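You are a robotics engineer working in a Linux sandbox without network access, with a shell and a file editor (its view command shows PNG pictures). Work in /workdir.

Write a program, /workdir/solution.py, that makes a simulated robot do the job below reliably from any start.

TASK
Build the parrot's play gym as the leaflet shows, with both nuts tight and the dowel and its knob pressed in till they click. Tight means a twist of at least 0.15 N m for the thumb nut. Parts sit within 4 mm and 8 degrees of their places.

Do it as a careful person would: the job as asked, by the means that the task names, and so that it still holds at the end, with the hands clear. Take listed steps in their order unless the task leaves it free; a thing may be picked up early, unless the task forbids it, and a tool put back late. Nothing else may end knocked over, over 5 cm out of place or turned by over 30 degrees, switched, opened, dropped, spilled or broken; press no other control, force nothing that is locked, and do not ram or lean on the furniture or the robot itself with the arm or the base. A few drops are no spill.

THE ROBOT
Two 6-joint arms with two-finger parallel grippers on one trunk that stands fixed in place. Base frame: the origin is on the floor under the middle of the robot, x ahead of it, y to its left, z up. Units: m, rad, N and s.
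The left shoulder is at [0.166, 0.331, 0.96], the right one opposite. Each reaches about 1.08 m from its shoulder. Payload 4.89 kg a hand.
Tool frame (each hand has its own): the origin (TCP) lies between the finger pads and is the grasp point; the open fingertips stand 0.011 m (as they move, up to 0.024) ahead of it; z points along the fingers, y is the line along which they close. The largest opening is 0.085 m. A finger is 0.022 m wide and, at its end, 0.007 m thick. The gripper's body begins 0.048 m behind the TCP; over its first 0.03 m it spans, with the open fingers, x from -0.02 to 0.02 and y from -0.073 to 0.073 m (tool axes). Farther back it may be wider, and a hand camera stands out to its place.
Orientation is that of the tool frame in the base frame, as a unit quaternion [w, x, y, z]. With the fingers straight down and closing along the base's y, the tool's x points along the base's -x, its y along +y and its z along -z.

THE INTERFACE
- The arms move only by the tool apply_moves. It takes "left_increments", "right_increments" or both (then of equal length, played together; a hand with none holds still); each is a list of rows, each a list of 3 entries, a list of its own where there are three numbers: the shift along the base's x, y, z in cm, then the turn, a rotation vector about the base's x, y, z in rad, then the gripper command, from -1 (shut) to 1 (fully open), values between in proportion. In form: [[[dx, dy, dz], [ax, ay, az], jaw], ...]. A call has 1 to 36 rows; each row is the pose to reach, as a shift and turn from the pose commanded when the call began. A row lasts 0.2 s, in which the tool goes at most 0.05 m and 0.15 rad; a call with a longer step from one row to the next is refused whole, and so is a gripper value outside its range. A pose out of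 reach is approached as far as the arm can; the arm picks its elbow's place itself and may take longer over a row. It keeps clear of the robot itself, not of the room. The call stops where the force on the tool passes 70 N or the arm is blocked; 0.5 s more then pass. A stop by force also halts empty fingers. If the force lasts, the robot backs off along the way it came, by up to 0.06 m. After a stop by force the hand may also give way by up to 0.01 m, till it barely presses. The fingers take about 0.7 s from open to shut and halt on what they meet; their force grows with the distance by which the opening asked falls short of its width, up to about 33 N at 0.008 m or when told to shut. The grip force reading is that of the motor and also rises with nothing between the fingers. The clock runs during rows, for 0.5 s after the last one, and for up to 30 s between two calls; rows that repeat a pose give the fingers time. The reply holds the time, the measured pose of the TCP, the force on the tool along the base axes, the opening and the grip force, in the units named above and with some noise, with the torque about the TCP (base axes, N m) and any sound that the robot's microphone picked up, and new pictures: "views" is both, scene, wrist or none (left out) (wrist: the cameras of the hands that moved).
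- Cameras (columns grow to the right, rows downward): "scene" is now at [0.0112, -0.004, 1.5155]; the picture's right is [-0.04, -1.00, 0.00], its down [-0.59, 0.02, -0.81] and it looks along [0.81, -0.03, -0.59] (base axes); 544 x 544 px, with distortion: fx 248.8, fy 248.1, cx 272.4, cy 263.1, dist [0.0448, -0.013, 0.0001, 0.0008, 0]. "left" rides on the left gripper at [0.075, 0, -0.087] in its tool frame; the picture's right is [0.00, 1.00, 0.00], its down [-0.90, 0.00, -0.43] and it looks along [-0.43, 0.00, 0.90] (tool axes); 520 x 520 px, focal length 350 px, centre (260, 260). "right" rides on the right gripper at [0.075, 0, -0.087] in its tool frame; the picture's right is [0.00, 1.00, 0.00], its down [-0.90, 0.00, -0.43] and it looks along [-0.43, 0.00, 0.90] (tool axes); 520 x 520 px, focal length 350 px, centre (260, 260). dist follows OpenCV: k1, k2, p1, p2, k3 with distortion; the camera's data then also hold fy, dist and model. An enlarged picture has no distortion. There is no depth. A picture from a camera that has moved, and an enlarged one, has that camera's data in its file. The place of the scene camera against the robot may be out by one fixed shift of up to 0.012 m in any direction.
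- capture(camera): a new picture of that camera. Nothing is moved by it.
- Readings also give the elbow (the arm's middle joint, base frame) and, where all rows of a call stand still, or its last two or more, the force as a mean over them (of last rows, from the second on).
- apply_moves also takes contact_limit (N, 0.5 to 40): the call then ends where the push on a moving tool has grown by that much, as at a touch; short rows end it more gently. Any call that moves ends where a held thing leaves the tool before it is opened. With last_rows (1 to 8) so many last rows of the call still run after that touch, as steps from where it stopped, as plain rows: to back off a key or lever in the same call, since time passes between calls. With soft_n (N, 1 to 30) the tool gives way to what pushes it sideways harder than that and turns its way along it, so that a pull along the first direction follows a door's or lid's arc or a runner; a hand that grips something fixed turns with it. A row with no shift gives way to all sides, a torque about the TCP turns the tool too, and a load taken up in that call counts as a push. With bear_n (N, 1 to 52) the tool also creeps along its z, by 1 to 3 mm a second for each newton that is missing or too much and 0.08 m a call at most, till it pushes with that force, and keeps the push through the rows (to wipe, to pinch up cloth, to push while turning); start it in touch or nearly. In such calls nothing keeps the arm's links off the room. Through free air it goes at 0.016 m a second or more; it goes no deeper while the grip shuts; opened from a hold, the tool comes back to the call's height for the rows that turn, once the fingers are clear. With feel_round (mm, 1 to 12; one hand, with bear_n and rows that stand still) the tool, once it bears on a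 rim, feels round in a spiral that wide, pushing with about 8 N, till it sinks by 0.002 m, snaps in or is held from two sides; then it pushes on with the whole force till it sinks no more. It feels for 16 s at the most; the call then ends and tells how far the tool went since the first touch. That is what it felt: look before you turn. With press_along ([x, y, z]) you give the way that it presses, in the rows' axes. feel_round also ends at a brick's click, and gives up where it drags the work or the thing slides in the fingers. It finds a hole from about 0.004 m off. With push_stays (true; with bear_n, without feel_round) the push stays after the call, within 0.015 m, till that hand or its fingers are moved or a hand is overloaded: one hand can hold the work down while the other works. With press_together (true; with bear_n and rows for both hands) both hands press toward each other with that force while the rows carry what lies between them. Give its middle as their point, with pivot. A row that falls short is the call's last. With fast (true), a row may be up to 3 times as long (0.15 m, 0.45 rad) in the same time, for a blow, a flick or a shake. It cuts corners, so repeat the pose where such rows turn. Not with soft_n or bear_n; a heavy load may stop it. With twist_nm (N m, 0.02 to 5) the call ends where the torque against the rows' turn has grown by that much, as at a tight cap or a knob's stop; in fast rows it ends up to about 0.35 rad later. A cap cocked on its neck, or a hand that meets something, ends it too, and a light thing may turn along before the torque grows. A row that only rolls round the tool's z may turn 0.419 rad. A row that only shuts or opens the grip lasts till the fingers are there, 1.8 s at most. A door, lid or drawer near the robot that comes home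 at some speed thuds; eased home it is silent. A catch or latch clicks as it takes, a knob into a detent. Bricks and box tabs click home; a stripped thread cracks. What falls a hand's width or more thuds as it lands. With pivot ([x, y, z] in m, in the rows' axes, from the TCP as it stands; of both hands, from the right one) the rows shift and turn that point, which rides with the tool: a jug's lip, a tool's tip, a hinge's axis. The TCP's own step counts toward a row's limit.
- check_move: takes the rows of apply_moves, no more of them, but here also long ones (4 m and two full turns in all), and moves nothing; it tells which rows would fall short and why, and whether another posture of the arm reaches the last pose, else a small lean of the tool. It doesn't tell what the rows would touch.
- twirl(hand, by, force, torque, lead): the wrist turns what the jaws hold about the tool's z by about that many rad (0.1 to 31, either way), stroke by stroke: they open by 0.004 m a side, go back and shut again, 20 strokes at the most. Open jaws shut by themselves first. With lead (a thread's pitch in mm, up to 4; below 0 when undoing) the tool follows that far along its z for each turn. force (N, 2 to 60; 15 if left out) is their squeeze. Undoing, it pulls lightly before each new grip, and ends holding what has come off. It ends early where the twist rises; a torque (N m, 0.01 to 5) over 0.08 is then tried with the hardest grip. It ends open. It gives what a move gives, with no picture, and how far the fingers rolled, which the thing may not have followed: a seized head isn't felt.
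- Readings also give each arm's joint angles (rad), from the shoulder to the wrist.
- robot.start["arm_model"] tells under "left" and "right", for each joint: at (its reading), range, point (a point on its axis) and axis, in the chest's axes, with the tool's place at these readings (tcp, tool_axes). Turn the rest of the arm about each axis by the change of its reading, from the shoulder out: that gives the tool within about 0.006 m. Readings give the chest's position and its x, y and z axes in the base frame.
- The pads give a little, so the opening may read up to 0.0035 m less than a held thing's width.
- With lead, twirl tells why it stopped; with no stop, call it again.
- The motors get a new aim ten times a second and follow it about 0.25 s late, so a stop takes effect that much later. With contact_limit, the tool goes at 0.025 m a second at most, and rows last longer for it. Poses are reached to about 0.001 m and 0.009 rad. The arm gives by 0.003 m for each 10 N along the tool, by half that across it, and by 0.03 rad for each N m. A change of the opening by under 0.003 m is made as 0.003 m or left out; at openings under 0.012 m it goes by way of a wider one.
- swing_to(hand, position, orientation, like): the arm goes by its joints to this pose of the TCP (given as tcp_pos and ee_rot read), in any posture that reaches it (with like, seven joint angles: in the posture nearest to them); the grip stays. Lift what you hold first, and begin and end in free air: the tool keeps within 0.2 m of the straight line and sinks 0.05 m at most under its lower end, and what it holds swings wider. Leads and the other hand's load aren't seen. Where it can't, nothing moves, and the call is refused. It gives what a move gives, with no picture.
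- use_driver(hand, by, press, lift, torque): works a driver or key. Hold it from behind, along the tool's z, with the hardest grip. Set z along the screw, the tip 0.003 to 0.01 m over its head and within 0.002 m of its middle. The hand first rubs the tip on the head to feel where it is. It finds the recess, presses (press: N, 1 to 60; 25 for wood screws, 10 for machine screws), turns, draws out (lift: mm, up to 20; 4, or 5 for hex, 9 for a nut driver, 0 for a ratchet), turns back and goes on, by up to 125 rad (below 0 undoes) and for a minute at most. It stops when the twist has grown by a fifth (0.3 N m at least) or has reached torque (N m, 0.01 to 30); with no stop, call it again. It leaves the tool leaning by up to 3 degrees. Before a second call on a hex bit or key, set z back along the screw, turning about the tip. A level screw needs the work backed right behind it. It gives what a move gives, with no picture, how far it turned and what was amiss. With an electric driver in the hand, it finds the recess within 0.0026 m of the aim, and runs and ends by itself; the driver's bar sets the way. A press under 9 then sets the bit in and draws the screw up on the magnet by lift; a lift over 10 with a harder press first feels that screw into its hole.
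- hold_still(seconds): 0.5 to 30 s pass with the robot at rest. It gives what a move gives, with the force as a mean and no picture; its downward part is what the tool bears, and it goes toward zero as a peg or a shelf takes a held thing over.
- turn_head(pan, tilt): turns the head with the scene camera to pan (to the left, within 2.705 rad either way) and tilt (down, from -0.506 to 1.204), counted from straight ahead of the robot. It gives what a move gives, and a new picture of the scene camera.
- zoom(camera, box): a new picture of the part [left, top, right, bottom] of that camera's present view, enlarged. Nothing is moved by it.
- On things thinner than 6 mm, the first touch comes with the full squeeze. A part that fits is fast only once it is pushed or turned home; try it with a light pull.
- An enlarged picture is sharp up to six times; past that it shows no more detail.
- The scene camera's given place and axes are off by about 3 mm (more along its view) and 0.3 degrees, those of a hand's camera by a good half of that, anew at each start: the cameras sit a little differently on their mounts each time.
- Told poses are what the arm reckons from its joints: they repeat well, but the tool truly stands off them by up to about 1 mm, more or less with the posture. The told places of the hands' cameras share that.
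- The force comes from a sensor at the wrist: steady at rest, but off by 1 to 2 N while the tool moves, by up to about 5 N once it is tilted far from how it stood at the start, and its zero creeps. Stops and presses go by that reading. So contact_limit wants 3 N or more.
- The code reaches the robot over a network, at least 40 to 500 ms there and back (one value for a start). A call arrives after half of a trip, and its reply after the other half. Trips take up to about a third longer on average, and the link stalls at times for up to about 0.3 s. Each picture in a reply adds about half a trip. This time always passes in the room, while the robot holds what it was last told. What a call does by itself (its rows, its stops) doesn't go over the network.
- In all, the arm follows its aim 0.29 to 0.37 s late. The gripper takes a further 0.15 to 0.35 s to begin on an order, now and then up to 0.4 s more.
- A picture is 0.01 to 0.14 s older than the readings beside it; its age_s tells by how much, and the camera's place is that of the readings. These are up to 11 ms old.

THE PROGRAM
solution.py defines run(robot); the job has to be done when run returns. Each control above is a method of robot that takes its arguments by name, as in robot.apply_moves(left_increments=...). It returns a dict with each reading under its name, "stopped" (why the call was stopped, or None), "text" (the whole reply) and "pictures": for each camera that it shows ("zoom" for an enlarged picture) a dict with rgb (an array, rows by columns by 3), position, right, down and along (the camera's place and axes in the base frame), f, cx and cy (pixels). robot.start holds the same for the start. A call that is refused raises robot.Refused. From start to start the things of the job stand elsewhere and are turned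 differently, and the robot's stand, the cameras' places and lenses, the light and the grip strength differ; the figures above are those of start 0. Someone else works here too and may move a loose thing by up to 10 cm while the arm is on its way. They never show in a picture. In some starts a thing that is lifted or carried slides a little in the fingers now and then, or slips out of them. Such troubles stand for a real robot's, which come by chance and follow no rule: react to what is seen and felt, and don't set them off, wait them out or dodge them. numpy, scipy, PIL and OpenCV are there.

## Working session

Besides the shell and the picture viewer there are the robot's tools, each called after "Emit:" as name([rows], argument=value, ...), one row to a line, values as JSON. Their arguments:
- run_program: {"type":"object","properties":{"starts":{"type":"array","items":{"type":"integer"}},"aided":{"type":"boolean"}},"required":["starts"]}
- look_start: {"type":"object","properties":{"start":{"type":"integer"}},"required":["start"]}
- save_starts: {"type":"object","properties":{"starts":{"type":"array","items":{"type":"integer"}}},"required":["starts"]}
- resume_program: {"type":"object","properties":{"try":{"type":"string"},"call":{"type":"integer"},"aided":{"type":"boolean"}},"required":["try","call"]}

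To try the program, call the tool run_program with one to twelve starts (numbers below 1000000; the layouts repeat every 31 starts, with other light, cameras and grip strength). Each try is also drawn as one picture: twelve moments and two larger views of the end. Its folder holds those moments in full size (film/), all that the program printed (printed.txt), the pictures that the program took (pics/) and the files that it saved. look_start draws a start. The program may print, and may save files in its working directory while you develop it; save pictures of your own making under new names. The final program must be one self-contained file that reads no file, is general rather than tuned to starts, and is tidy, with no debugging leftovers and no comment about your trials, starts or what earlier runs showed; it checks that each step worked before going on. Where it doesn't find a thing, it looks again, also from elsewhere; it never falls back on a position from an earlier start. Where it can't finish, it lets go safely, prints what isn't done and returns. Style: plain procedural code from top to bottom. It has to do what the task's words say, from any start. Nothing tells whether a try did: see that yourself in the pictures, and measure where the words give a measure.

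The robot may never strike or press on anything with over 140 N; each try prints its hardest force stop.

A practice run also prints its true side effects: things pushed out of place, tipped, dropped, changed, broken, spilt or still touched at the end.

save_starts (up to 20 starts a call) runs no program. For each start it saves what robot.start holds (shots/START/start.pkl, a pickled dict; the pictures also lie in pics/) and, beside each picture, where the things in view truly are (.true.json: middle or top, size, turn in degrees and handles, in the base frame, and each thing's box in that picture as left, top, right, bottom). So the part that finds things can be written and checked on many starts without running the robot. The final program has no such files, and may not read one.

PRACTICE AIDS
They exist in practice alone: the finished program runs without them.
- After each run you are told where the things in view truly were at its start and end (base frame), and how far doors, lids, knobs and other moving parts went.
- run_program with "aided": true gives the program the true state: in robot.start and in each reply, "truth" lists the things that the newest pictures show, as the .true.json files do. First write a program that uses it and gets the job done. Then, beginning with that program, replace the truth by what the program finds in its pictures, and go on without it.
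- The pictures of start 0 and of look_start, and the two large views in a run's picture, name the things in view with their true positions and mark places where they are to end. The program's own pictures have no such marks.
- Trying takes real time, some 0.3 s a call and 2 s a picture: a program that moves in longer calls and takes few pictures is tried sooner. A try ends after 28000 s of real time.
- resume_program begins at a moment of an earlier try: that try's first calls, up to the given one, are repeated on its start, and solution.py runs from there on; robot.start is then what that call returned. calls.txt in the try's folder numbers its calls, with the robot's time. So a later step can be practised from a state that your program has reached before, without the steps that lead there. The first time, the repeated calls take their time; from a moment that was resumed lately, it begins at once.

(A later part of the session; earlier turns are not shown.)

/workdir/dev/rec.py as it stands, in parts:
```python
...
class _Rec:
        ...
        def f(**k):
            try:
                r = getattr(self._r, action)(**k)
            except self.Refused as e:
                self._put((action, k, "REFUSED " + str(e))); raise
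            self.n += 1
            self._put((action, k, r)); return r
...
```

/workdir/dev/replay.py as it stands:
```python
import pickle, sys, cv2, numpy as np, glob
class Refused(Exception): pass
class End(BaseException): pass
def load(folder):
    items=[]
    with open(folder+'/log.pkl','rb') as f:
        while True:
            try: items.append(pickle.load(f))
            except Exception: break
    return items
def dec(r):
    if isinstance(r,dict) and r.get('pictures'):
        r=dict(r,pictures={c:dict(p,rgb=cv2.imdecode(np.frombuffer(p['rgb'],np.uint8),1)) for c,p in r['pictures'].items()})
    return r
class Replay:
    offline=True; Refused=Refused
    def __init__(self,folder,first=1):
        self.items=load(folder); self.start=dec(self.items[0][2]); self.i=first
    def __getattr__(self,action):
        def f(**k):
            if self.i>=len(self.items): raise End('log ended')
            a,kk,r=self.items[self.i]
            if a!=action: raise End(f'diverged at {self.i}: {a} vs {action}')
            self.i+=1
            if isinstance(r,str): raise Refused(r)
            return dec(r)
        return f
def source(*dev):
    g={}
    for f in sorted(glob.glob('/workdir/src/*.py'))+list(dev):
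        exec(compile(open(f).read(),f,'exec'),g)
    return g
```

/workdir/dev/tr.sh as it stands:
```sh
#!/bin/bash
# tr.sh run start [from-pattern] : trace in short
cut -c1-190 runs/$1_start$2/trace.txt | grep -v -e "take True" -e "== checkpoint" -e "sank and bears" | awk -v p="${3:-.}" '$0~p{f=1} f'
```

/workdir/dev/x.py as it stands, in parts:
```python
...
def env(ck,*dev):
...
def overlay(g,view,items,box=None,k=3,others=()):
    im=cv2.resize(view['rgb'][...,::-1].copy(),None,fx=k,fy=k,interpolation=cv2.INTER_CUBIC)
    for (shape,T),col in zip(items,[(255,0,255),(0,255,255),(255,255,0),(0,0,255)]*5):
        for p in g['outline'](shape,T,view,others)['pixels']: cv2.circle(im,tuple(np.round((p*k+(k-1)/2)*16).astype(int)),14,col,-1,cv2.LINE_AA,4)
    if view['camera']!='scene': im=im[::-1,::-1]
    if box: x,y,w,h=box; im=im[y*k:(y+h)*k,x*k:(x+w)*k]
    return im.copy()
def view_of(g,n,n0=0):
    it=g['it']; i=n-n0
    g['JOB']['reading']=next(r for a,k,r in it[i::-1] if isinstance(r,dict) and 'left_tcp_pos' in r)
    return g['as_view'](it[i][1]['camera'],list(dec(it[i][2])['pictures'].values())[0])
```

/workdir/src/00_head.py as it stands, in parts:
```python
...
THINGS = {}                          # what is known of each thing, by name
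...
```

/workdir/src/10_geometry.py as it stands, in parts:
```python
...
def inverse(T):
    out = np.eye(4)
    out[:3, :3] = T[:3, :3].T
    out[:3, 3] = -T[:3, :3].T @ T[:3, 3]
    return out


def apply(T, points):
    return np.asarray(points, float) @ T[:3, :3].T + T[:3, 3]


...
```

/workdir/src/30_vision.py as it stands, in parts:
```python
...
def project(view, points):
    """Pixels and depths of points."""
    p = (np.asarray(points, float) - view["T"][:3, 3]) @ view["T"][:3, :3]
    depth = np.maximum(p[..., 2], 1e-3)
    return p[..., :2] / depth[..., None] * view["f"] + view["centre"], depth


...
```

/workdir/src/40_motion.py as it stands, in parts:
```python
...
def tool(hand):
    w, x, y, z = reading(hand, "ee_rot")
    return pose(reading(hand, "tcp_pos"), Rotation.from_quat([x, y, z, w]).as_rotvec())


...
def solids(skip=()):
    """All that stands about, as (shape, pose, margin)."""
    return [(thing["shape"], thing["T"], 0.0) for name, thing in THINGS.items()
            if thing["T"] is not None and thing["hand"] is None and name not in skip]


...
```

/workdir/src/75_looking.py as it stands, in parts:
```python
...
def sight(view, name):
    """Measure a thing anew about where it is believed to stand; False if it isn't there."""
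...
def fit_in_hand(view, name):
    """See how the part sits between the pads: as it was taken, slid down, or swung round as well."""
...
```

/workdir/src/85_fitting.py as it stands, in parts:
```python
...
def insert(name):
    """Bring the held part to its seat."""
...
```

```bash
cd /workdir; dev/tr.sh 020 9 "plan dowel" | cut -c1-170 | grep -v -e "in hand" -e " base True" | head -75; echo ......; dev/tr.sh 020 15 | grep -e DRAG -e EARLY -e confirm -e locate -e MISHAP | head -30;  dev/tr.sh 020 15 "plan yellow rung" | head -40
```

```text
[498 1129s] plan dowel left c2.4 t30 a1 undr s0.610 -> t30 a1 undr s0.671  grip [-10.   0.  39.] (2s)
[500 1136s]  sight dowel True d(-3.7 -1.2 0.0 | 0.0 0.0 0.0) true?
[511 1158s]  lower short 17.7 dF [ 0.4 -0.8  0.4] stopped
[512 1160s]  bear 10 {} d(-0.4 -0.1 -0.1 | 0.1 -0.5 0.0) F[-1.7  1.1 10.5] T[ 0.05 -0.2   0.04] o9.9 short 17.7
[513 1165s]   text: the left tool went since the first touch: [-0.0024, -0.0004, -0.0104]
[513 1165s]  bear 12 {'feel_round': 4} d(-2.2 -0.2 -10.3 | -1.0 0.7 -0.4) F[ 0.4  0.4 -0.1] T[-0.01 -0.13  0.02] o9.9 short 7.2
[514 1167s]  bear 16 {} d(-0.4 -0.1 -1.0 | 0.1 -0.6 0.0) F[-3.3  2.5 15.6] T[ 0.03 -0.08  0.01] o9.9 short 6.3
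[515 1169s]  bear 6 {} d(0.3 0.0 0.0 | -0.1 0.3 -0.0) F[-0.6  1.   6.3] T[ 0.05 -0.02  0.04] o9.9 short 6.3
[523 1192s]   text: heard: snap
[523 1192s]  bear 25 {} d(0.4 0.1 -4.5 | 0.4 -1.1 -0.1) F[-0.7 -0.5 23.9] T[ 0.06 -0.19  0.07] o0.0 
[524 1194s]  bear 6 {} d(-0.4 0.0 0.4 | -0.4 0.8 0.1) F[-0.3 -0.6  6.1] T[ 0.09 -0.08  0.09] o0.0 
[528 1198s]  inspect dowel True 0.81 (rival 0.65) d(-0.6 -0.4 0.9 | -0.5 0.7 -0.0) true?
[534 1212s]  inspect dowel True 0.55 (rival 0.59) d(0.2 0.1 -0.1 | -0.3 -0.2 0.0) true?
[534 1212s]  stock dowel:0.55/0.8 dowel:0.45/2.9 dowel:0.50/5.9 dowel:0.43/8.8 dowel:0.59/12.1 dowel:0.55/14.9 dowel:0.47/17.7
[534 1212s] plan blue block right c2.9 t30 a74 undr s0.568 -> t30 a91 undr s0.766  grip [-0. -3. 29.] (1s)
[537 1225s]  sight blue block True d(1.9 1.0 0.0 | 0.0 0.0 -0.7) ERR(-0.4 1.2 -0.2 t0)
[543 1237s]  mate dowel d(0.3 0.0 0.0 | -0.0 1.2 0.0) lean 1.20
[545 1240s]  mate dowel d(-0.1 -0.0 0.0 | -0.0 0.1 0.0) lean 1.29
[546 1244s]  threaded True calls 1 F[-1.1 -0.3 -0.8] T[ 0.08 -0.09 -0.09] o32.0 short 100.7 of 112.5
[547 1252s]  lower short -0.1 dF [ 0.  -0.2  0.7] stopped
[550 1256s]  inspect blue block True 0.96 (rival 0.40) d(0.0 0.5 0.0 | -0.5 0.2 -0.0) ERR(-0.1 -0.1 0.3 t1)
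[554 1262s]  stock dowel:0.48/3.4
[554 1262s] plan orange wheel right c3.5 t30 a-4 undr s0.549 -> t30 a16 undr s0.711  grip [-4. -1. 29.] (4s)
[556 1270s]  sight orange wheel False d(0.0 0.0 0.0 | 0.0 0.0 0.0) ERR(-50.3 57.0 -0.2 t0)
[556 1270s] MISHAP in take the orange wheel is not where it was
[562 1281s]  confirm scene ['(855 -294 748 y1 l0)', '(844 -290 759 y158 l90)'] -> (854 -293 748 y-1 l2) 0.91 flat ['0.73', '0.30']
[562 1281s]  locate orange wheel True (854 -293 748 y-1 l2) None ERR(-0.7 0.5 0.3 t0)
[562 1281s]  stock 
[562 1281s] plan orange wheel right c3.6 t31 a-2 undr s0.580 -> t30 a16 undr s0.711  grip [-4. -1. 29.] (3s)
[564 1289s]  sight orange wheel True d(-0.4 -0.1 0.0 | 0.0 0.0 0.0) ERR(-1.1 0.4 0.3 t0)
[570 1300s]  mate dowel d(-0.1 0.2 0.0 | -0.3 -0.1 -0.0) lean 1.25
[572 1303s]  mate dowel d(0.0 -0.2 0.0 | -0.0 -0.0 0.0) lean 1.25
[574 1309s]  bear 8 {} d(0.9 -0.2 -0.1 | 0.2 -0.3 0.0) F[-1.1 -0.7  7.6] T[0.02 0.02 0.12] o38.1 short 91.0
[579 1318s]  bear 8 {} d(0.1 0.0 -0.2 | 0.1 -0.2 -0.1) F[-0.4  0.1  7.9] T[-0.04 -0.08  0.07] o38.1 short 93.8
[584 1326s]  bear 8 {} d(0.1 0.1 0.0 | 0.0 -0.3 0.1) F[-0.3 -0.5  8.4] T[-0.02 -0.02  0.11] o38.1 short 93.9
[589 1334s]  bear 8 {} d(0.2 0.0 0.0 | 0.1 -0.5 -0.1) F[-0.1 -0.3  7.9] T[-0.03 -0.08  0.1 ] o38.1 short 93.8
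[593 1342s]  threaded True calls 21 F[ 0.9 -0.7 -1.1] T[0.   0.01 0.11] o38.1 short 84.0 of 94.5
[594 1349s]  lower short 0.1 dF [-0.2  0.3  0.8] stopped
[597 1352s]  inspect orange wheel True 0.94 (rival 0.45) d(0.2 -0.0 0.3 | 0.1 0.5 0.0) ERR(-0.7 0.2 0.3 t2)
[601 1358s]  stock 
[601 1358s] plan purple hexagon right c2.9 t20 a-13 undr s0.518 -> t20 a31 undr s0.739  grip [-6. -3. 34.] (1s)
[603 1364s]  sight purple hexagon True d(0.5 0.2 0.0 | 0.0 0.0 -0.5) ERR(-0.3 0.1 -0.2 t0)
[609 1376s]  mate dowel d(0.1 -0.2 0.0 | 0.4 0.2 0.0) lean 1.44
[611 1379s]  mate dowel d(-0.0 0.1 0.0 | 0.0 0.0 -0.0) lean 1.45
[612 1383s]  threaded True calls 1 F[ 0.1 -0.2 -0.8] T[0.04 0.   0.06] o34.3 short 66.6 of 78.5
[613 1389s]  lower short 0.3 dF [-0.3 -0.1  1.2] stopped
[616 1393s]  inspect purple hexagon True 0.84 (rival 0.39) d(-0.4 0.3 -0.5 | 0.0 0.1 0.1) ERR(0.8 -0.1 0.3 t2)
[620 1399s]  stock dowel:0.70/3.6
[620 1399s] plan yellow wheel right c3.0 t20 a8 undr s0.770 -> t20 a1 undr s0.759  grip [-0.  0. 30.] (2s)
[622 1407s]  sight yellow wheel True d(-1.0 -0.0 0.0 | 0.0 0.0 0.0) ERR(0.3 0.3 -0.2 t0)
[628 1420s]  mate dowel d(0.0 -0.0 0.0 | -0.0 -0.0 -0.0) lean 1.45
[630 1423s]  mate dowel d(-0.0 0.0 0.0 | -0.1 -0.0 -0.0) lean 1.45
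[631 1427s]  threaded True calls 1 F[ 0.3 -0.2 -0.8] T[0.02 0.04 0.1 ] o35.4 short 49.0 of 60.5
[632 1432s]  lower short 0.1 dF [0.4 0.1 1.3] stopped
[635 1436s]  inspect yellow wheel True 0.94 (rival 0.42) d(-0.3 0.4 -0.6 | -0.0 -0.2 0.0) ERR(0.4 -0.2 0.3 t2)
[639 1442s]  stock 
[639 1442s] plan red block left c2.2 t10 a-50 undr s0.595 -> t10 a1 undr s0.757  grip [ 3.  0. 30.] (1s)
[641 1449s]  sight red block True d(1.7 -0.1 0.0 | 0.0 0.0 -1.0) ERR(0.3 0.1 -0.2 t0)
[647 1460s]  mate dowel d(0.0 0.1 0.0 | -0.0 0.0 0.0) lean 1.45
[649 1463s]  mate dowel d(-0.0 0.1 0.0 | -0.0 -0.0 -0.0) lean 1.45
[650 1468s]  threaded True calls 1 F[ 0.2  0.5 -1.6] T[-0.09 -0.03  0.01] o32.0 short 34.5 of 44.5
[651 1472s]  lower short 0.2 dF [ 0.  -0.5  0.6] stopped
[654 1476s]  inspect red block True 0.87 (rival 0.45) d(-0.2 -0.4 -0.8 | -0.1 0.5 0.1) ERR(0.3 1.1 0.3 t1)
[660 1488s]  inspect dowel False 0.72 (rival 0.69) d(-0.5 -0.4 5.9 | -0.7 0.9 0.0) true?
[660 1488s]  stock dowel:0.00/3.7 dowel:0.00/3.7 dowel:0.72/6.5 dowel:0.69/9.4 dowel:0.25/12.6 dowel:0.25/15.5 dowel:0.16/18.5
[661 1488s]  inspect dowel False 0.77 (rival 0.74) d(-0.7 -0.3 5.8 | -0.5 1.1 0.0) true?
[664 1499s]  inspect dowel False 0.73 (rival 0.67) d(-0.5 0.2 6.2 | 0.4 0.8 -0.0) true?
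[664 1499s] MISHAP in advance the dowel is not at home in its seat
[668 1506s]  stock 
[672 1520s]  bear 25 {} d(0.2 0.8 -1.1 | 0.5 -1.2 0.1) F[-1.8 -0.2 24.5] T[ 0.12 -0.16  0.09] o0.0 
[673 1522s]  bear 40 {} d(0.1 0.2 -0.3 | 0.2 -0.8 -0.1) F[-2.4 -1.1 40.4] T[ 0.15 -0.28  0.11] o0.0 
[674 1524s]  bear 52 {} d(0.6 0.8 -0.1 | 0.2 -0.8 0.0) F[-1.7 -1.4 51.9] T[ 0.21 -0.44  0.1 ] o0.0 
[675 1526s]  bear 6 {} d(-1.2 -1.1 0.4 | -0.9 2.4 -0.1) F[-0.9 -0.6  6.9] T[ 0.05 -0.06  0.1 ] o0.0 
[679 1530s]  inspect dowel True 0.72 (rival 0.43) d(-0.0 0.2 2.0 | 0.5 0.0 -0.0) true?
[679 1530s] MISHAP in advance the dowel is not fast
......
[30 61s] plan DRAG green rung ('left', 't20 a-15 undr s0.798', '(1013.0 112.5 750.0 y-0.8 l0.0)', '(983.0 164.4 750.0 y-0.8 l0.0)')
[43 112s]  confirm scene ['(1009 122 750 y177 l0)'] -> (1008 122 750 y176 l0) 0.84 flat ['0.84']
[43 112s]  locate green rung True (1008 122 750 y176 l0) None ERR(-0.6 0.5 1.0 t0)
[43 112s] plan DRAG green rung ('left', 't24 a15 undr s0.803', '(1008.4 122.5 750.0 y176.4 l0.0)', '(1008.4 222.5 750.0 y176.4 l0.0)')
[55 146s]  confirm scene ['(1027 207 750 y177 l0)'] -> (1027 207 750 y177 l0) 0.81 flat ['0.81']
[55 146s]  locate green rung True (1027 207 750 y177 l0) None ERR(-1.0 0.1 1.0 t0)
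[55 146s] plan DRAG green rung ('left', 't20 a-0 undr s0.802', '(1027.0 207.1 750.0 y177.4 l0.0)', '(1001.1 222.1 750.0 y177.4 l0.0)')
[66 179s]  confirm scene ['(1029 208 750 y178 l0)'] -> (1028 208 750 y177 l0) 0.81 flat ['0.81']
[66 179s]  locate green rung True (1028 208 750 y177 l0) None ERR(-0.9 0.7 1.0 t0)
[66 179s] plan DRAG green rung ('left', 't20 a0 undr s0.802', '(1028.1 207.7 750.0 y177.5 l0.0)', '(1002.1 222.7 750.0 y177.5 l0.0)')
[77 212s]  confirm scene ['(1029 208 750 y178 l0)'] -> (1029 208 750 y177 l0) 0.84 flat ['0.84']
[77 212s]  locate green rung True (1029 208 750 y177 l0) None ERR(-0.4 0.3 1.0 t0)
[77 212s] plan DRAG green rung ('left', 't20 a-0 undr s0.803', '(1028.6 208.3 750.0 y177.5 l0.0)', '(1002.6 223.3 750.0 y177.5 l0.0)')
[88 245s]  confirm scene ['(1029 208 750 y177 l0)'] -> (1029 208 750 y177 l0) 0.84 flat ['0.84']
[88 245s]  locate green rung True (1029 208 750 y177 l0) None ERR(-0.3 0.4 1.0 t0)
[88 245s] plan DRAG green rung ('left', 't20 a0 undr s0.803', '(1028.7 208.4 750.0 y177.4 l0.0)', '(1002.7 223.4 750.0 y177.4 l0.0)')
[99 277s]  confirm scene ['(1030 209 750 y-3 l0)'] -> (1030 209 750 y-3 l0) 0.82 flat ['0.82']
[99 277s]  locate green rung True (1030 209 750 y-3 l0) None ERR(0.0 0.5 1.0 t0)
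[435 1072s] plan DRAG green rung ('left', 't20 a-15 undr s0.795', '(1030.0 208.5 750.0 y-2.7 l0.0)', '(1000.0 260.5 750.0 y-2.7 l0.0)')
[448 1106s]  confirm scene ['(1027 213 750 y175 l0)'] -> (1027 213 750 y175 l0) 0.95 flat ['0.95']
[448 1106s]  locate green rung True (1027 213 750 y175 l0) None ERR(-0.2 1.0 1.0 t0)
[448 1106s] plan DRAG green rung ('left', 't20 a-0 undr s0.794', '(1026.8 213.0 750.0 y174.9 l0.0)', '(976.8 299.6 750.0 y174.9 l0.0)')
[460 1137s]  confirm scene ['(1024 225 750 y174 l0)'] -> (1024 225 750 y174 l0) 0.83 flat ['0.83']
[460 1137s]  locate green rung True (1024 225 750 y174 l0) None ERR(-0.2 1.2 1.0 t0)
[460 1137s] plan DRAG green rung ('left', 't20 a-0 undr s0.790', '(1023.8 225.2 750.0 y174.4 l0.0)', '(1008.8 251.2 750.0 y174.4 l0.0)')
[472 1171s]  confirm scene ['(1022 237 750 y174 l0)'] -> (1022 237 750 y174 l0) 0.80 flat ['0.80']
[472 1171s]  locate green rung True (1022 237 750 y174 l0) None ERR(-0.2 0.4 1.0 t0)
[472 1171s] plan DRAG green rung ('left', 't16 a0 undr s0.802', '(1021.8 237.4 750.0 y173.7 l0.0)', '(991.8 289.3 750.0 y173.7 l0.0)')
[483 1202s]  confirm scene ['(1020 262 750 y171 l0)'] -> (1020 262 750 y170 l0) 0.81 flat ['0.81']
[483 1202s]  locate green rung True (1020 262 750 y170 l0) None ERR(-0.3 1.3 1.0 t0)
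[417 1041s] plan yellow rung left c1.1 t0 a0 undr s0.565 -> t0 a0 undr s0.707  grip [ 0.  0. 17.] (0s)
[419 1046s]  sight yellow rung True d(-0.0 -0.9 0.0 | 0.0 0.0 0.0) ERR(0.2 -0.8 1.0 t0)
[425 1056s]  in hand 0.88 0.79 d(0.4 -0.2 0.0 | -0.0 0.0 0.0) ERR(-0.7 -0.0 0.4 t0)
[427 1059s]  in hand 0.88 0.83 d(0.1 -0.1 0.0 | -0.0 0.0 0.1) ERR(-0.2 0.1 0.7 t0)
[428 1064s]  lower short -0.7 dF [0.2 0.3 1. ] stopped
[431 1067s]  inspect yellow rung True 0.89 (rival 0.48) d(-0.6 0.6 -0.9 | -0.0 -0.2 0.0) ERR(0.4 -1.4 1.5 t2)
[435 1072s]  stock yellow rung:0.64/1.7
[435 1072s] plan green rung None
[435 1072s] plan SHIFT green rung None
[435 1072s] plan DRAG green rung ('left', 't20 a-15 undr s0.795', '(1030.0 208.5 750.0 y-2.7 l0.0)', '(1000.0 260.5 750.0 y-2.7 l0.0)')
[448 1106s]  confirm scene ['(1027 213 750 y175 l0)'] -> (1027 213 750 y175 l0) 0.95 flat ['0.95']
[448 1106s]  locate green rung True (1027 213 750 y175 l0) None ERR(-0.2 1.0 1.0 t0)
[448 1106s]  stock 
[448 1106s] plan green rung None
[448 1106s] plan SHIFT green rung None
[448 1106s] plan DRAG green rung ('left', 't20 a-0 undr s0.794', '(1026.8 213.0 750.0 y174.9 l0.0)', '(976.8 299.6 750.0 y174.9 l0.0)')
[460 1137s]  confirm scene ['(1024 225 750 y174 l0)'] -> (1024 225 750 y174 l0) 0.83 flat ['0.83']
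[460 1137s]  locate green rung True (1024 225 750 y174 l0) None ERR(-0.2 1.2 1.0 t0)
[460 1137s]  stock 
[460 1137s] plan green rung None
[460 1137s] plan SHIFT green rung None
[460 1137s] plan DRAG green rung ('left', 't20 a-0 undr s0.790', '(1023.8 225.2 750.0 y174.4 l0.0)', '(1008.8 251.2 750.0 y174.4 l0.0)')
[472 1171s]  confirm scene ['(1022 237 750 y174 l0)'] -> (1022 237 750 y174 l0) 0.80 flat ['0.80']
[472 1171s]  locate green rung True (1022 237 750 y174 l0) None ERR(-0.2 0.4 1.0 t0)
[472 1171s]  stock 
[472 1171s] plan green rung None
[472 1171s] plan SHIFT green rung None
[472 1171s] plan DRAG green rung ('left', 't16 a0 undr s0.802', '(1021.8 237.4 750.0 y173.7 l0.0)', '(991.8 289.3 750.0 y173.7 l0.0)')
[483 1202s]  confirm scene ['(1020 262 750 y171 l0)'] -> (1020 262 750 y170 l0) 0.81 flat ['0.81']
[483 1202s]  locate green rung True (1020 262 750 y170 l0) None ERR(-0.3 1.3 1.0 t0)
[483 1202s]  stock 
[483 1202s] plan green rung None
[483 1202s] plan SHIFT green rung None
[483 1202s] plan DRAG green rung ('left', 't16 a0 undr s0.799', '(1019.7 262.3 750.0 y170.3 l0.0)', '(1004.7 288.3 750.0 y170.3 l0.0)')
[495 1234s]  confirm scene ['(1022 280 750 y169 l0)'] -> (1022 280 750 y169 l0) 0.82 flat ['0.82']
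[495 1234s]  locate green rung True (1022 280 750 y169 l0) None ERR(-0.1 0.8 1.0 t0)
[495 1234s]  stock 
[495 1234s] plan green rung None
[495 1234s] plan SHIFT green rung None
[495 1234s] plan DRAG green rung ('left', 't16 a-0 undr s0.800', '(1021.9 279.8 750.0 y169.4 l0.0)', '(996.0 294.8 750.0 y169.4 l0.0)')
```

```bash
cd /workdir; python - <<'E'
import sys; sys.path.insert(0,'/workdir/dev')
from replay import *
np.set_printoptions(precision=4,suppress=True,linewidth=200)
it=load('/workdir/runs/020_start15')
for i in list(range(31,38))+list(range(44,50))+list(range(56,61))+list(range(len(it)-16,len(it))):
    a,k,r=it[i]
    if a!='apply_moves': print(i,a); continue
    rows=k.get('left_increments') or k.get('right_increments')
    print(i,len(rows),np.array(rows[-1][0]).round(2),{x:y for x,y in k.items() if 'incr' not in x},'->',np.array(r['left_tcp_pos']),np.array(r['left_wrist_force']),r['left_opening'],(r['stopped'] or '')[:100], [l for l in r['text'].split('\n') if 'left tool' in l or 'short' in l][:2])
E
tail -12 runs/020_start15/trace.txt | cut -c1-200
```

```text
31 1 [0. 0. 0.] {} -> [0.4206 0.5501 1.1202] [0.4 0.4 0.5] 0.0  []
32 23 [ 58.84 -39.41 -31.45] {} -> [1.0092 0.1561 0.806 ] [-0.5  0.   0.2] 0.0  []
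33 16 [ 0.  0. -3.] {'contact_limit': 5} -> [1.0091 0.156  0.7849] [-0.2 -0.3  1.2] 0.0 stopped in row 15 (left hand): the force on the tool changed by as much as was asked; the commanded  []
34 21 [-3.01  5.19  0.  ] {'bear_n': 5, 'press_along': [0, 0, -1]} -> [0.9795 0.2071 0.7661] [ 1.4 -2.2  4.3] 0.0  []
35 2 [0.  0.  0.2] {} -> [0.9784 0.2078 0.7662] [ 0.6 -1.3  2.9] 0.0  []
36 2 [0.   0.   0.13] {} -> [0.9785 0.2078 0.7671] [-0.1 -0.2  0.6] 0.0  []
37 3 [0. 0. 2.] {} -> [0.9785 0.2076 0.7868] [-0.3 -0.6  0.6] 0.0  []
44 1 [0. 0. 0.] {} -> [0.959  0.1516 0.8782] [-1.  -0.2  0.6] 0.0  []
45 20 [ 4.64 -1.73 -7.57] {} -> [1.0057 0.1343 0.8027] [ 0.  -0.3  0.1] 0.0  []
46 16 [ 0.  0. -3.] {'contact_limit': 5} -> [1.0055 0.1341 0.7819] [ 0.1 -1.1  0.8] 0.0 stopped in row 15 (left hand): the force on the tool changed by as much as was asked; the commanded  []
47 21 [-0.01 10.02  0.  ] {'bear_n': 5, 'press_along': [0, 0, -1]} -> [1.0055 0.2347 0.7728] [-0.2 -2.8  4.8] 0.0  []
48 2 [0.   0.   0.23] {} -> [1.0057 0.235  0.7734] [ 0.5 -0.7  0.6] 0.0  []
49 3 [0. 0. 2.] {} -> [1.0057 0.2351 0.7939] [ 0.4 -0.5  0. ] 0.0  []
56 1 [0. 0. 0.] {} -> [0.9778 0.2364 0.8785] [-1.5  0.3  0.7] 0.0  []
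57 22 [ 4.78 -1.72 -7.6 ] {} -> [1.0251 0.219  0.8031] [-0.2 -0.3  0. ] 0.0  []
58 16 [ 0.  0. -3.] {'contact_limit': 5} -> [1.025  0.2189 0.7811] [-0.3 -0.7  0.4] 0.0 stopped in row 15 (left hand): the force on the tool changed by as much as was asked; the commanded  []
59 21 [-2.54  1.53  0.  ] {'bear_n': 5, 'press_along': [0, 0, -1]} -> [0.9999 0.2346 0.7661] [ 0.5 -1.1  1.3] 0.0  []
60 3 [0. 0. 2.] {} -> [0.9996 0.2347 0.7845] [ 0.   0.  -0.1] 0.0  []
498 16 [ 0.  0. -3.] {'contact_limit': 5} -> [1.0269 0.3243 0.785 ] [-0.4  0.6  0.4] 0.0 stopped in row 15 (left hand): the force on the tool changed by as much as was asked; the commanded  []
499 21 [-2.56  1.45  0.  ] {'bear_n': 5, 'press_along': [0, 0, -1]} -> [1.0009 0.3385 0.7787] [-1.8 -1.   4.3] 0.0  []
500 2 [0.   0.   0.21] {} -> [1.0009 0.3385 0.7785] [-0.7  0.3 -0.2] 0.0  []
501 3 [0. 0. 2.] {} -> [1.0009 0.3383 0.7987] [-0.7  0.4 -0.5] 0.0  []
502 19 [-58.09  21.17  32.13] {} -> [0.4195 0.5501 1.1203] [-0.3  0.7 -0.8] 0.0  []
503 zoom
504 zoom
505 zoom
506 27 [ 54.85 -23.68 -24.16] {} -> [0.9681 0.313  0.8778] [-1.5  0.9  0.3] 0.0  []
507 zoom
508 12 [ 4.12 -2.68 -7.15] {} -> [1.0094 0.2866 0.8067] [-1.3  0.9 -0.3] 0.0  []
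509 capture
510 4 [-0.05 -0.18 -0.04] {} -> [1.0091 0.2849 0.8067] [-0.9  0.9 -0.4] 0.0228  []
511 9 [ 0.39 -0.1  -3.58] {'contact_limit': 7} -> [1.0129 0.284  0.7708] [-0.7  0.3 -0.1] 0.0228  []
512 1 [0. 0. 0.] {} -> [1.0129 0.2839 0.7709] [-1.2  1.   0.9] 0.014  []
513 6 [0. 0. 2.] {'contact_limit': 18} -> [1.0131 0.284  0.7907] [-0.8  1.  -0.7] 0.014  []
[495 1234s] plan DRAG green rung ('left', 't16 a-0 undr s0.800', '(1021.9 279.8 750.0 y169.4 l0.0)', '(996.0 294.8 750.0 y169.4 l0.0)')
[501 1255s] == checkpoint stock
[507 1268s]  confirm scene ['(1018 284 750 y166 l0)', '(1018 284 750 y166 l0)'] -> (1018 284 750 y166 l0) 0.86 flat ['0.86', '0.86']
[507 1268s]  locate green rung True (1018 284 750 y166 l0) None ERR(-0.2 1.1 1.0 t0)
[507 1268s]  stock dowel:0.83/2.6
[507 1268s] plan green rung left c2.8 t13 a-14 undr s0.801 -> t13 a-0 undr s0.685  grip [-5.  0. 20.] (0s)
[509 1273s]  sight green rung True d(-0.4 -1.4 0.0 | 0.0 0.0 -0.1) ERR(-0.6 -0.3 1.0 t0)
[513 1281s]  take True F[-0.8  1.  -0.7] T[-0.16 -0.12 -0.05] o14.0
[513 1281s] MISHAP in travel the left arm finds no clear way
[513 1281s] MISHAP in travel the left arm finds no clear way
[513 1281s] plan SHIFT green rung left c0.4 t13 a-121 undr s0.719 -> t13 a-121 undr s0.719 STAGE(675.0 -150.0 750.0 y60.0 l0.0) grip [ 5. -0. 21.] (0s)
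[513 1281s] MISHAP in travel the left arm finds no clear way
```

View /workdir/runs/020_start15/film.png

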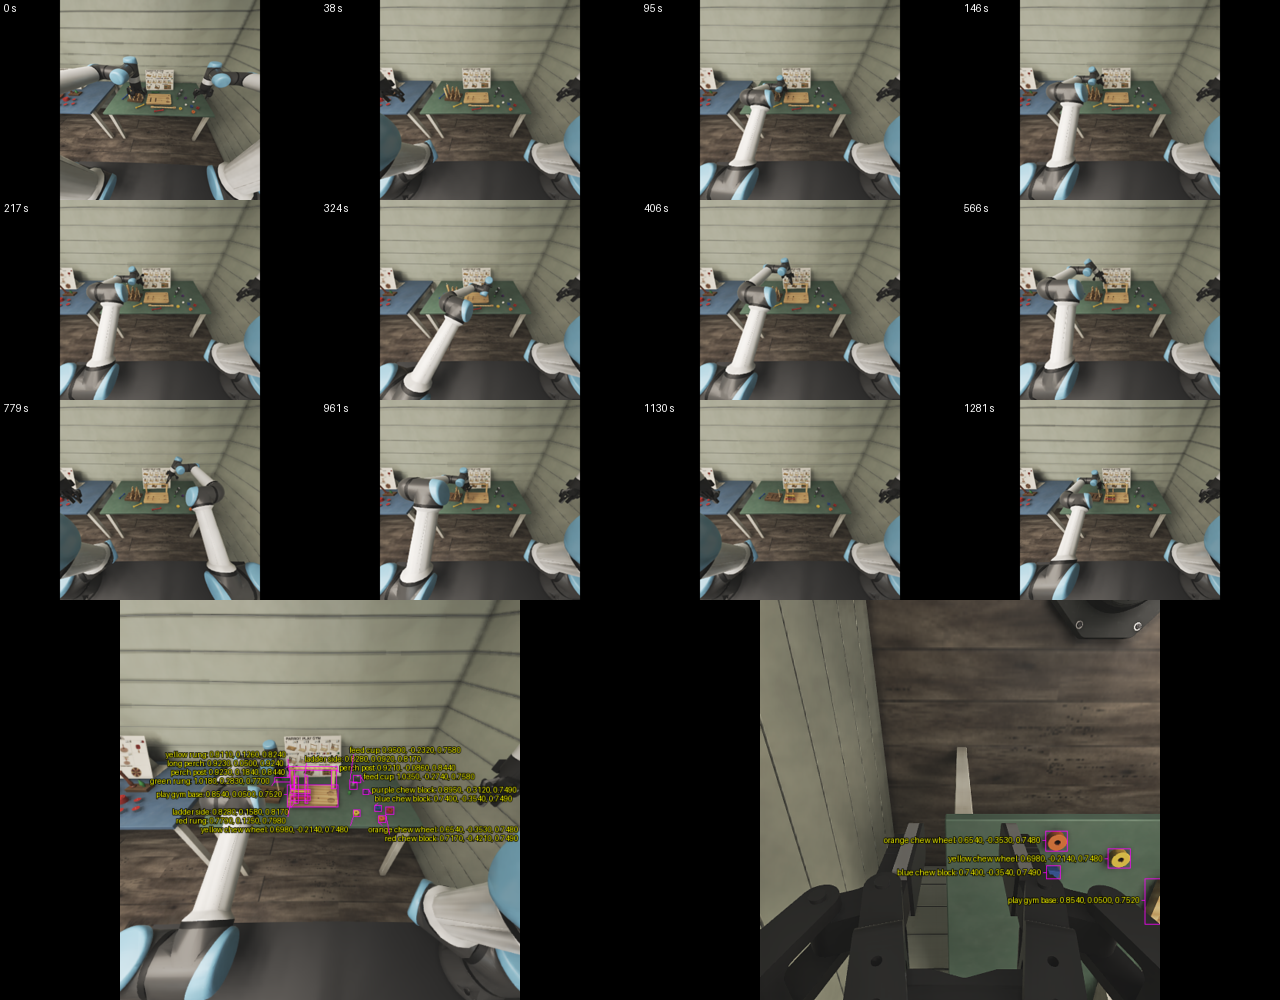

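```bash
cd /workdir; grep -n -i "skew" dev/src_018/*.py; sed -n '/^def plan_move/,/^def plan_early/p' dev/src_018/70_planning.py; sed -n '/^def take/,/^def size_up/p' dev/src_018/80_handling.py; grep -l "start15\|skew" runs/*/printed.txt; ls runs
```

```text
dev/src_018/70_planning.py:40:def site(name, T, lift, others, skew=0):
dev/src_018/70_planning.py:43:    With a skew (degrees) the fingers come down that far askew, and turn the part as they close."""
dev/src_018/70_planning.py:46:    gripped = turned(T, Z * np.radians(skew), apply(T, thing["shape"]["middle"]))
dev/src_018/70_planning.py:48:    gap = FINGER_GAP + 0.6 * MM * abs(skew)
dev/src_018/70_planning.py:59:                               + abs(skew) / 15)
dev/src_018/70_planning.py:211:    for skew in (15, -15, 30, -30, 45, -45) if best is None and not thing["on"] else ():
dev/src_018/70_planning.py:212:        askew = site(name, thing["T"], lift, others, skew)
dev/src_018/70_planning.py:213:        if room(thing["shape"], shifted(askew["gripped"], Z * 3 * MM), others, 2 * MM) >= 2 * MM:
dev/src_018/70_planning.py:214:            best = plan_detour(name, askew, seat, best)
dev/src_018/75_looking.py:147:    """Measure how a part sits at its seat; True if it is home, False if it is askew or isn't there."""
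def plan_move(name, others, straight=True):
    """How to fetch the part from among these solids to its seat, or else to a place from where that can be done."""
    thing = THINGS[name]
    lift = thing["entry"] + HOVER if thing["on"] else LIFT_OFF
    source, seat = site(name, thing["T"], lift, others), seat_site(name)
    best = choose_grip(source, seat) if straight else None
    best = best and dict(best, final=True)
    if best is None or best["cost"] > AWKWARD:
        best = plan_detour(name, source, seat, best)
    for skew in (15, -15, 30, -30, 45, -45) if best is None and not thing["on"] else ():
        askew = site(name, thing["T"], lift, others, skew)
        if room(thing["shape"], shifted(askew["gripped"], Z * 3 * MM), others, 2 * MM) >= 2 * MM:
            best = plan_detour(name, askew, seat, best)
    return best


def plan_early(name):
def take(name, plan):
    """Pick the part up; False if it has to be planned for anew."""
    hand, thing, source = plan["hand"], THINGS[name], plan["source"]
    JOB["jaw"][hand] = min(plan["width"] + source["gap"], JOB["jaw"][hand])
    travel(hand, plan["hover"])
    view = look(hand)
    if not sight(view, name):
        return find_again(view, name)
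    change = thing["T"] @ inverse(source["T"])
    at, hover = change @ plan["take"], change @ plan["hover"]
    if gap_between(at, plan["take"]) > 0.04:
        if not in_reach(hand, at) or access(hand, dict(source, T=thing["T"], others=solids([name])), at, plan["width"])[0] is None:
            return False
    JOB["jaw"][hand] = plan["width"] + source["gap"]
    glide(hand, line(tool(hand), hover) + [hover] * 2)
    if not feel_along(hand, line(hover, at, 0.005) + [at], 7):
        set_jaw(hand, 0.0)
    width = float(reading(hand, "opening"))
    if JOB["jaw"][hand] > 0 or not -0.004 < width - plan["width"] < source["gap"] - FINGER_GAP + 0.002:
        set_jaw(hand, plan["width"] + source["gap"])
        go_straight(hand, hover)
        raise Mishap(f"the fingers did not get hold of the {name}")
    gripped = change @ (source["gripped"] if width < plan["width"] + 0.002 else source["T"])
    relabel = inverse(source["gripped"]) @ plan["take"] @ inverse(plan["leave"]) @ plan["target"]["T"]
    thing.update(hand=hand, on=None, width=width, in_hand=inverse(tool(hand)) @ gripped @ relabel)
    if feel_along(hand, line(at, shifted(at, Z * source["lift"]), 0.004), 18):
        raise Mishap(f"the {name} does not come up")
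    return True


def find_again(view, name):
    """After a part was not where it had been: search for it, and return False to have it planned for anew."""
    thing = THINGS[name]
    if thing["on"] == "rack":
        locate_board("rack")
        if sight(look("scene", apply(thing["T"], thing["shape"]["cloud"]), 0.03), name):
            return False
    T, score = find_in(view, name)
    if score > 1.4 * FOUND:
        thing.update(T=T, on=None)
    elif not locate(name):
        raise Mishap(f"the {name} is nowhere to be seen")
    return False


def size_up(hand, name, built_in):
002_start1
003_start1
004_start1
005_start0
005_start10
005_start2
005_start3
005_start4
005_start5
005_start6
005_start7
005_start8
005_start9
006_start6
007_start1
008_start0
009_start0
010_start0
011_start0
012_start0
013_start0
014_start0
015_start0
016_start0
016_start1
016_start2
017_start1
017_start2
017_start3
017_start4
017_start5
017_start7
018_start1
018_start2
018_start3
018_start4
018_start6
018_start8
019_start4
019_start9
020_start15
020_start4
020_start9
```

```bash
cd /workdir; cat > dev/d1.py <<'E'
import sys; sys.path.insert(0,'dev')
from x import *
import glob
def ck(run,n): return max((f for f in glob.glob(run+'/ck/*.pkl') if int(f.split('/')[-1][:-4])<=n),key=lambda f:int(f.split('/')[-1][:-4]))
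ims=[]
for run,n in (('runs/020_start4',439),('runs/020_start9',506)):
    g=env(ck(run,n)); globals().update(g)
    for i in range(n-8,n+6): print(i,it[i][0],{x:y for x,y in it[i][1].items() if 'incr' not in x})
    v=view_of(g,n); ims.append(cv2.resize(v['rgb'][::-1,::-1,::-1],(800,800)))
cv2.imwrite('dev/a.png',np.hstack(ims))
E
python dev/d1.py; sed -n '/plan dowel/,+8p' runs/020_start9/trace.txt | head -12
```

```text
431 zoom {'camera': 'scene', 'box': [64, 191, 226, 353]}
432 apply_moves {}
433 capture {'camera': 'left'}
434 apply_moves {}
435 apply_moves {'contact_limit': 7}
436 apply_moves {}
437 apply_moves {'contact_limit': 18}
438 apply_moves {}
439 capture {'camera': 'left'}
440 apply_moves {'contact_limit': 6}
441 capture {'camera': 'left'}
442 apply_moves {'contact_limit': 6}
443 capture {'camera': 'left'}
444 apply_moves {'contact_limit': 5}
498 zoom {'camera': 'scene', 'box': [104, 202, 235, 333]}
499 apply_moves {}
500 capture {'camera': 'left'}
501 apply_moves {}
502 apply_moves {'contact_limit': 7}
503 apply_moves {}
504 apply_moves {'contact_limit': 18}
505 apply_moves {}
506 capture {'camera': 'left'}
507 apply_moves {'contact_limit': 6}
508 capture {'camera': 'left'}
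509 apply_moves {'contact_limit': 6}
510 capture {'camera': 'left'}
511 apply_moves {'contact_limit': 5}
[498 1129s] plan dowel left c2.4 t30 a1 undr s0.610 -> t30 a1 undr s0.671  grip [-10.   0.  39.] (2s)
[500 1136s]  sight dowel True d(-3.7 -1.2 0.0 | 0.0 0.0 0.0) true?
[504 1145s]  take True F[ 0.3 -0.4 -1.6] T[ 0.04 -0.12  0.02] o9.9
[506 1149s]  in hand 0.54 0.40 0.30 d(0.0 0.4 -0.0 | 0.0 -0.0 0.0) true?
[508 1152s]  in hand 0.58 0.52 0.14 d(-0.0 0.0 -0.0 | 0.0 -0.0 0.0) true?
[508 1152s]  base True d(1.5 -0.3 0.0 | 0.0 0.0 0.0) ERR(1.7 0.4 0.3 t0)
[510 1155s]  in hand 0.63 0.53 0.19 d(0.0 -0.0 -0.0 | -0.0 -0.0 0.0) true?
[510 1155s]  base True d(-1.4 0.3 0.0 | 0.0 0.0 -0.0) ERR(0.3 0.6 0.3 t0)
[511 1158s]  lower short 17.7 dF [ 0.4 -0.8  0.4] stopped
```

```bash
cd /workdir; cat > dev/d1.py <<'E'
import sys; sys.path.insert(0,'dev')
from x import *
import glob
def ck(run,n): return max((f for f in glob.glob(run+'/ck/*.pkl') if int(f.split('/')[-1][:-4])<=n),key=lambda f:int(f.split('/')[-1][:-4]))
rows=[]
for run,n0,n in (('runs/020_start4',433,439),('runs/020_start9',500,506)):
    g=env(ck(run,n)); globals().update(g); _p=g['_p']
    th=THINGS['dowel']; v0=view_of(g,n0); T0=th['T']; sight(v0,'dowel'); T1=th['T']
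    p=project(v0,apply(T1,[0,0,0.05]))[0]; p=520-p
    ims=[overlay(g,v0,[(th['shape'],T1)],(max(0,int(p[0])-75),max(0,int(p[1])-150),150,300),3,solids(['dowel']))]
    r=it[n-3][2]; g['JOB']['reading']=r; at=tool('left'); ih=inverse(at)@T1
    v=view_of(g,n); T=v['tool']@ih
    th.update(hand='left',in_hand=ih); fit_in_hand.__globals__['_LAST']; 
    g['JOB']['robot'].n=0
    fit_in_hand(v,'dowel')
    ims.append(overlay(g,v,[],(160,0,200,300),3))
    ims.append(overlay(g,v,[(th['shape'],T),(th['shape'],th['T'])],(160,0,200,300),3))
    rows.append(np.hstack([cv2.copyMakeBorder(i,0,900-i.shape[0],0,0,0) for i in ims]))
cv2.imwrite('dev/a.png',rows[0]); cv2.imwrite('dev/b.png',rows[1])
E
python dev/d1.py
```

```text
[431 1088s]  sight dowel True d(0.7 -0.3 0.0 | 0.0 0.0 0.0) true?
[431 1102s]  in hand 0.61 0.41 0.67 d(-3.8 -1.2 4.4 | -0.2 -2.6 -0.0) true?
[498 1136s]  sight dowel True d(-3.7 -1.2 0.0 | 0.0 0.0 0.0) true?
[498 1149s]  in hand 0.54 0.40 0.30 d(0.0 0.4 -0.0 | 0.0 -0.0 0.0) true?
```

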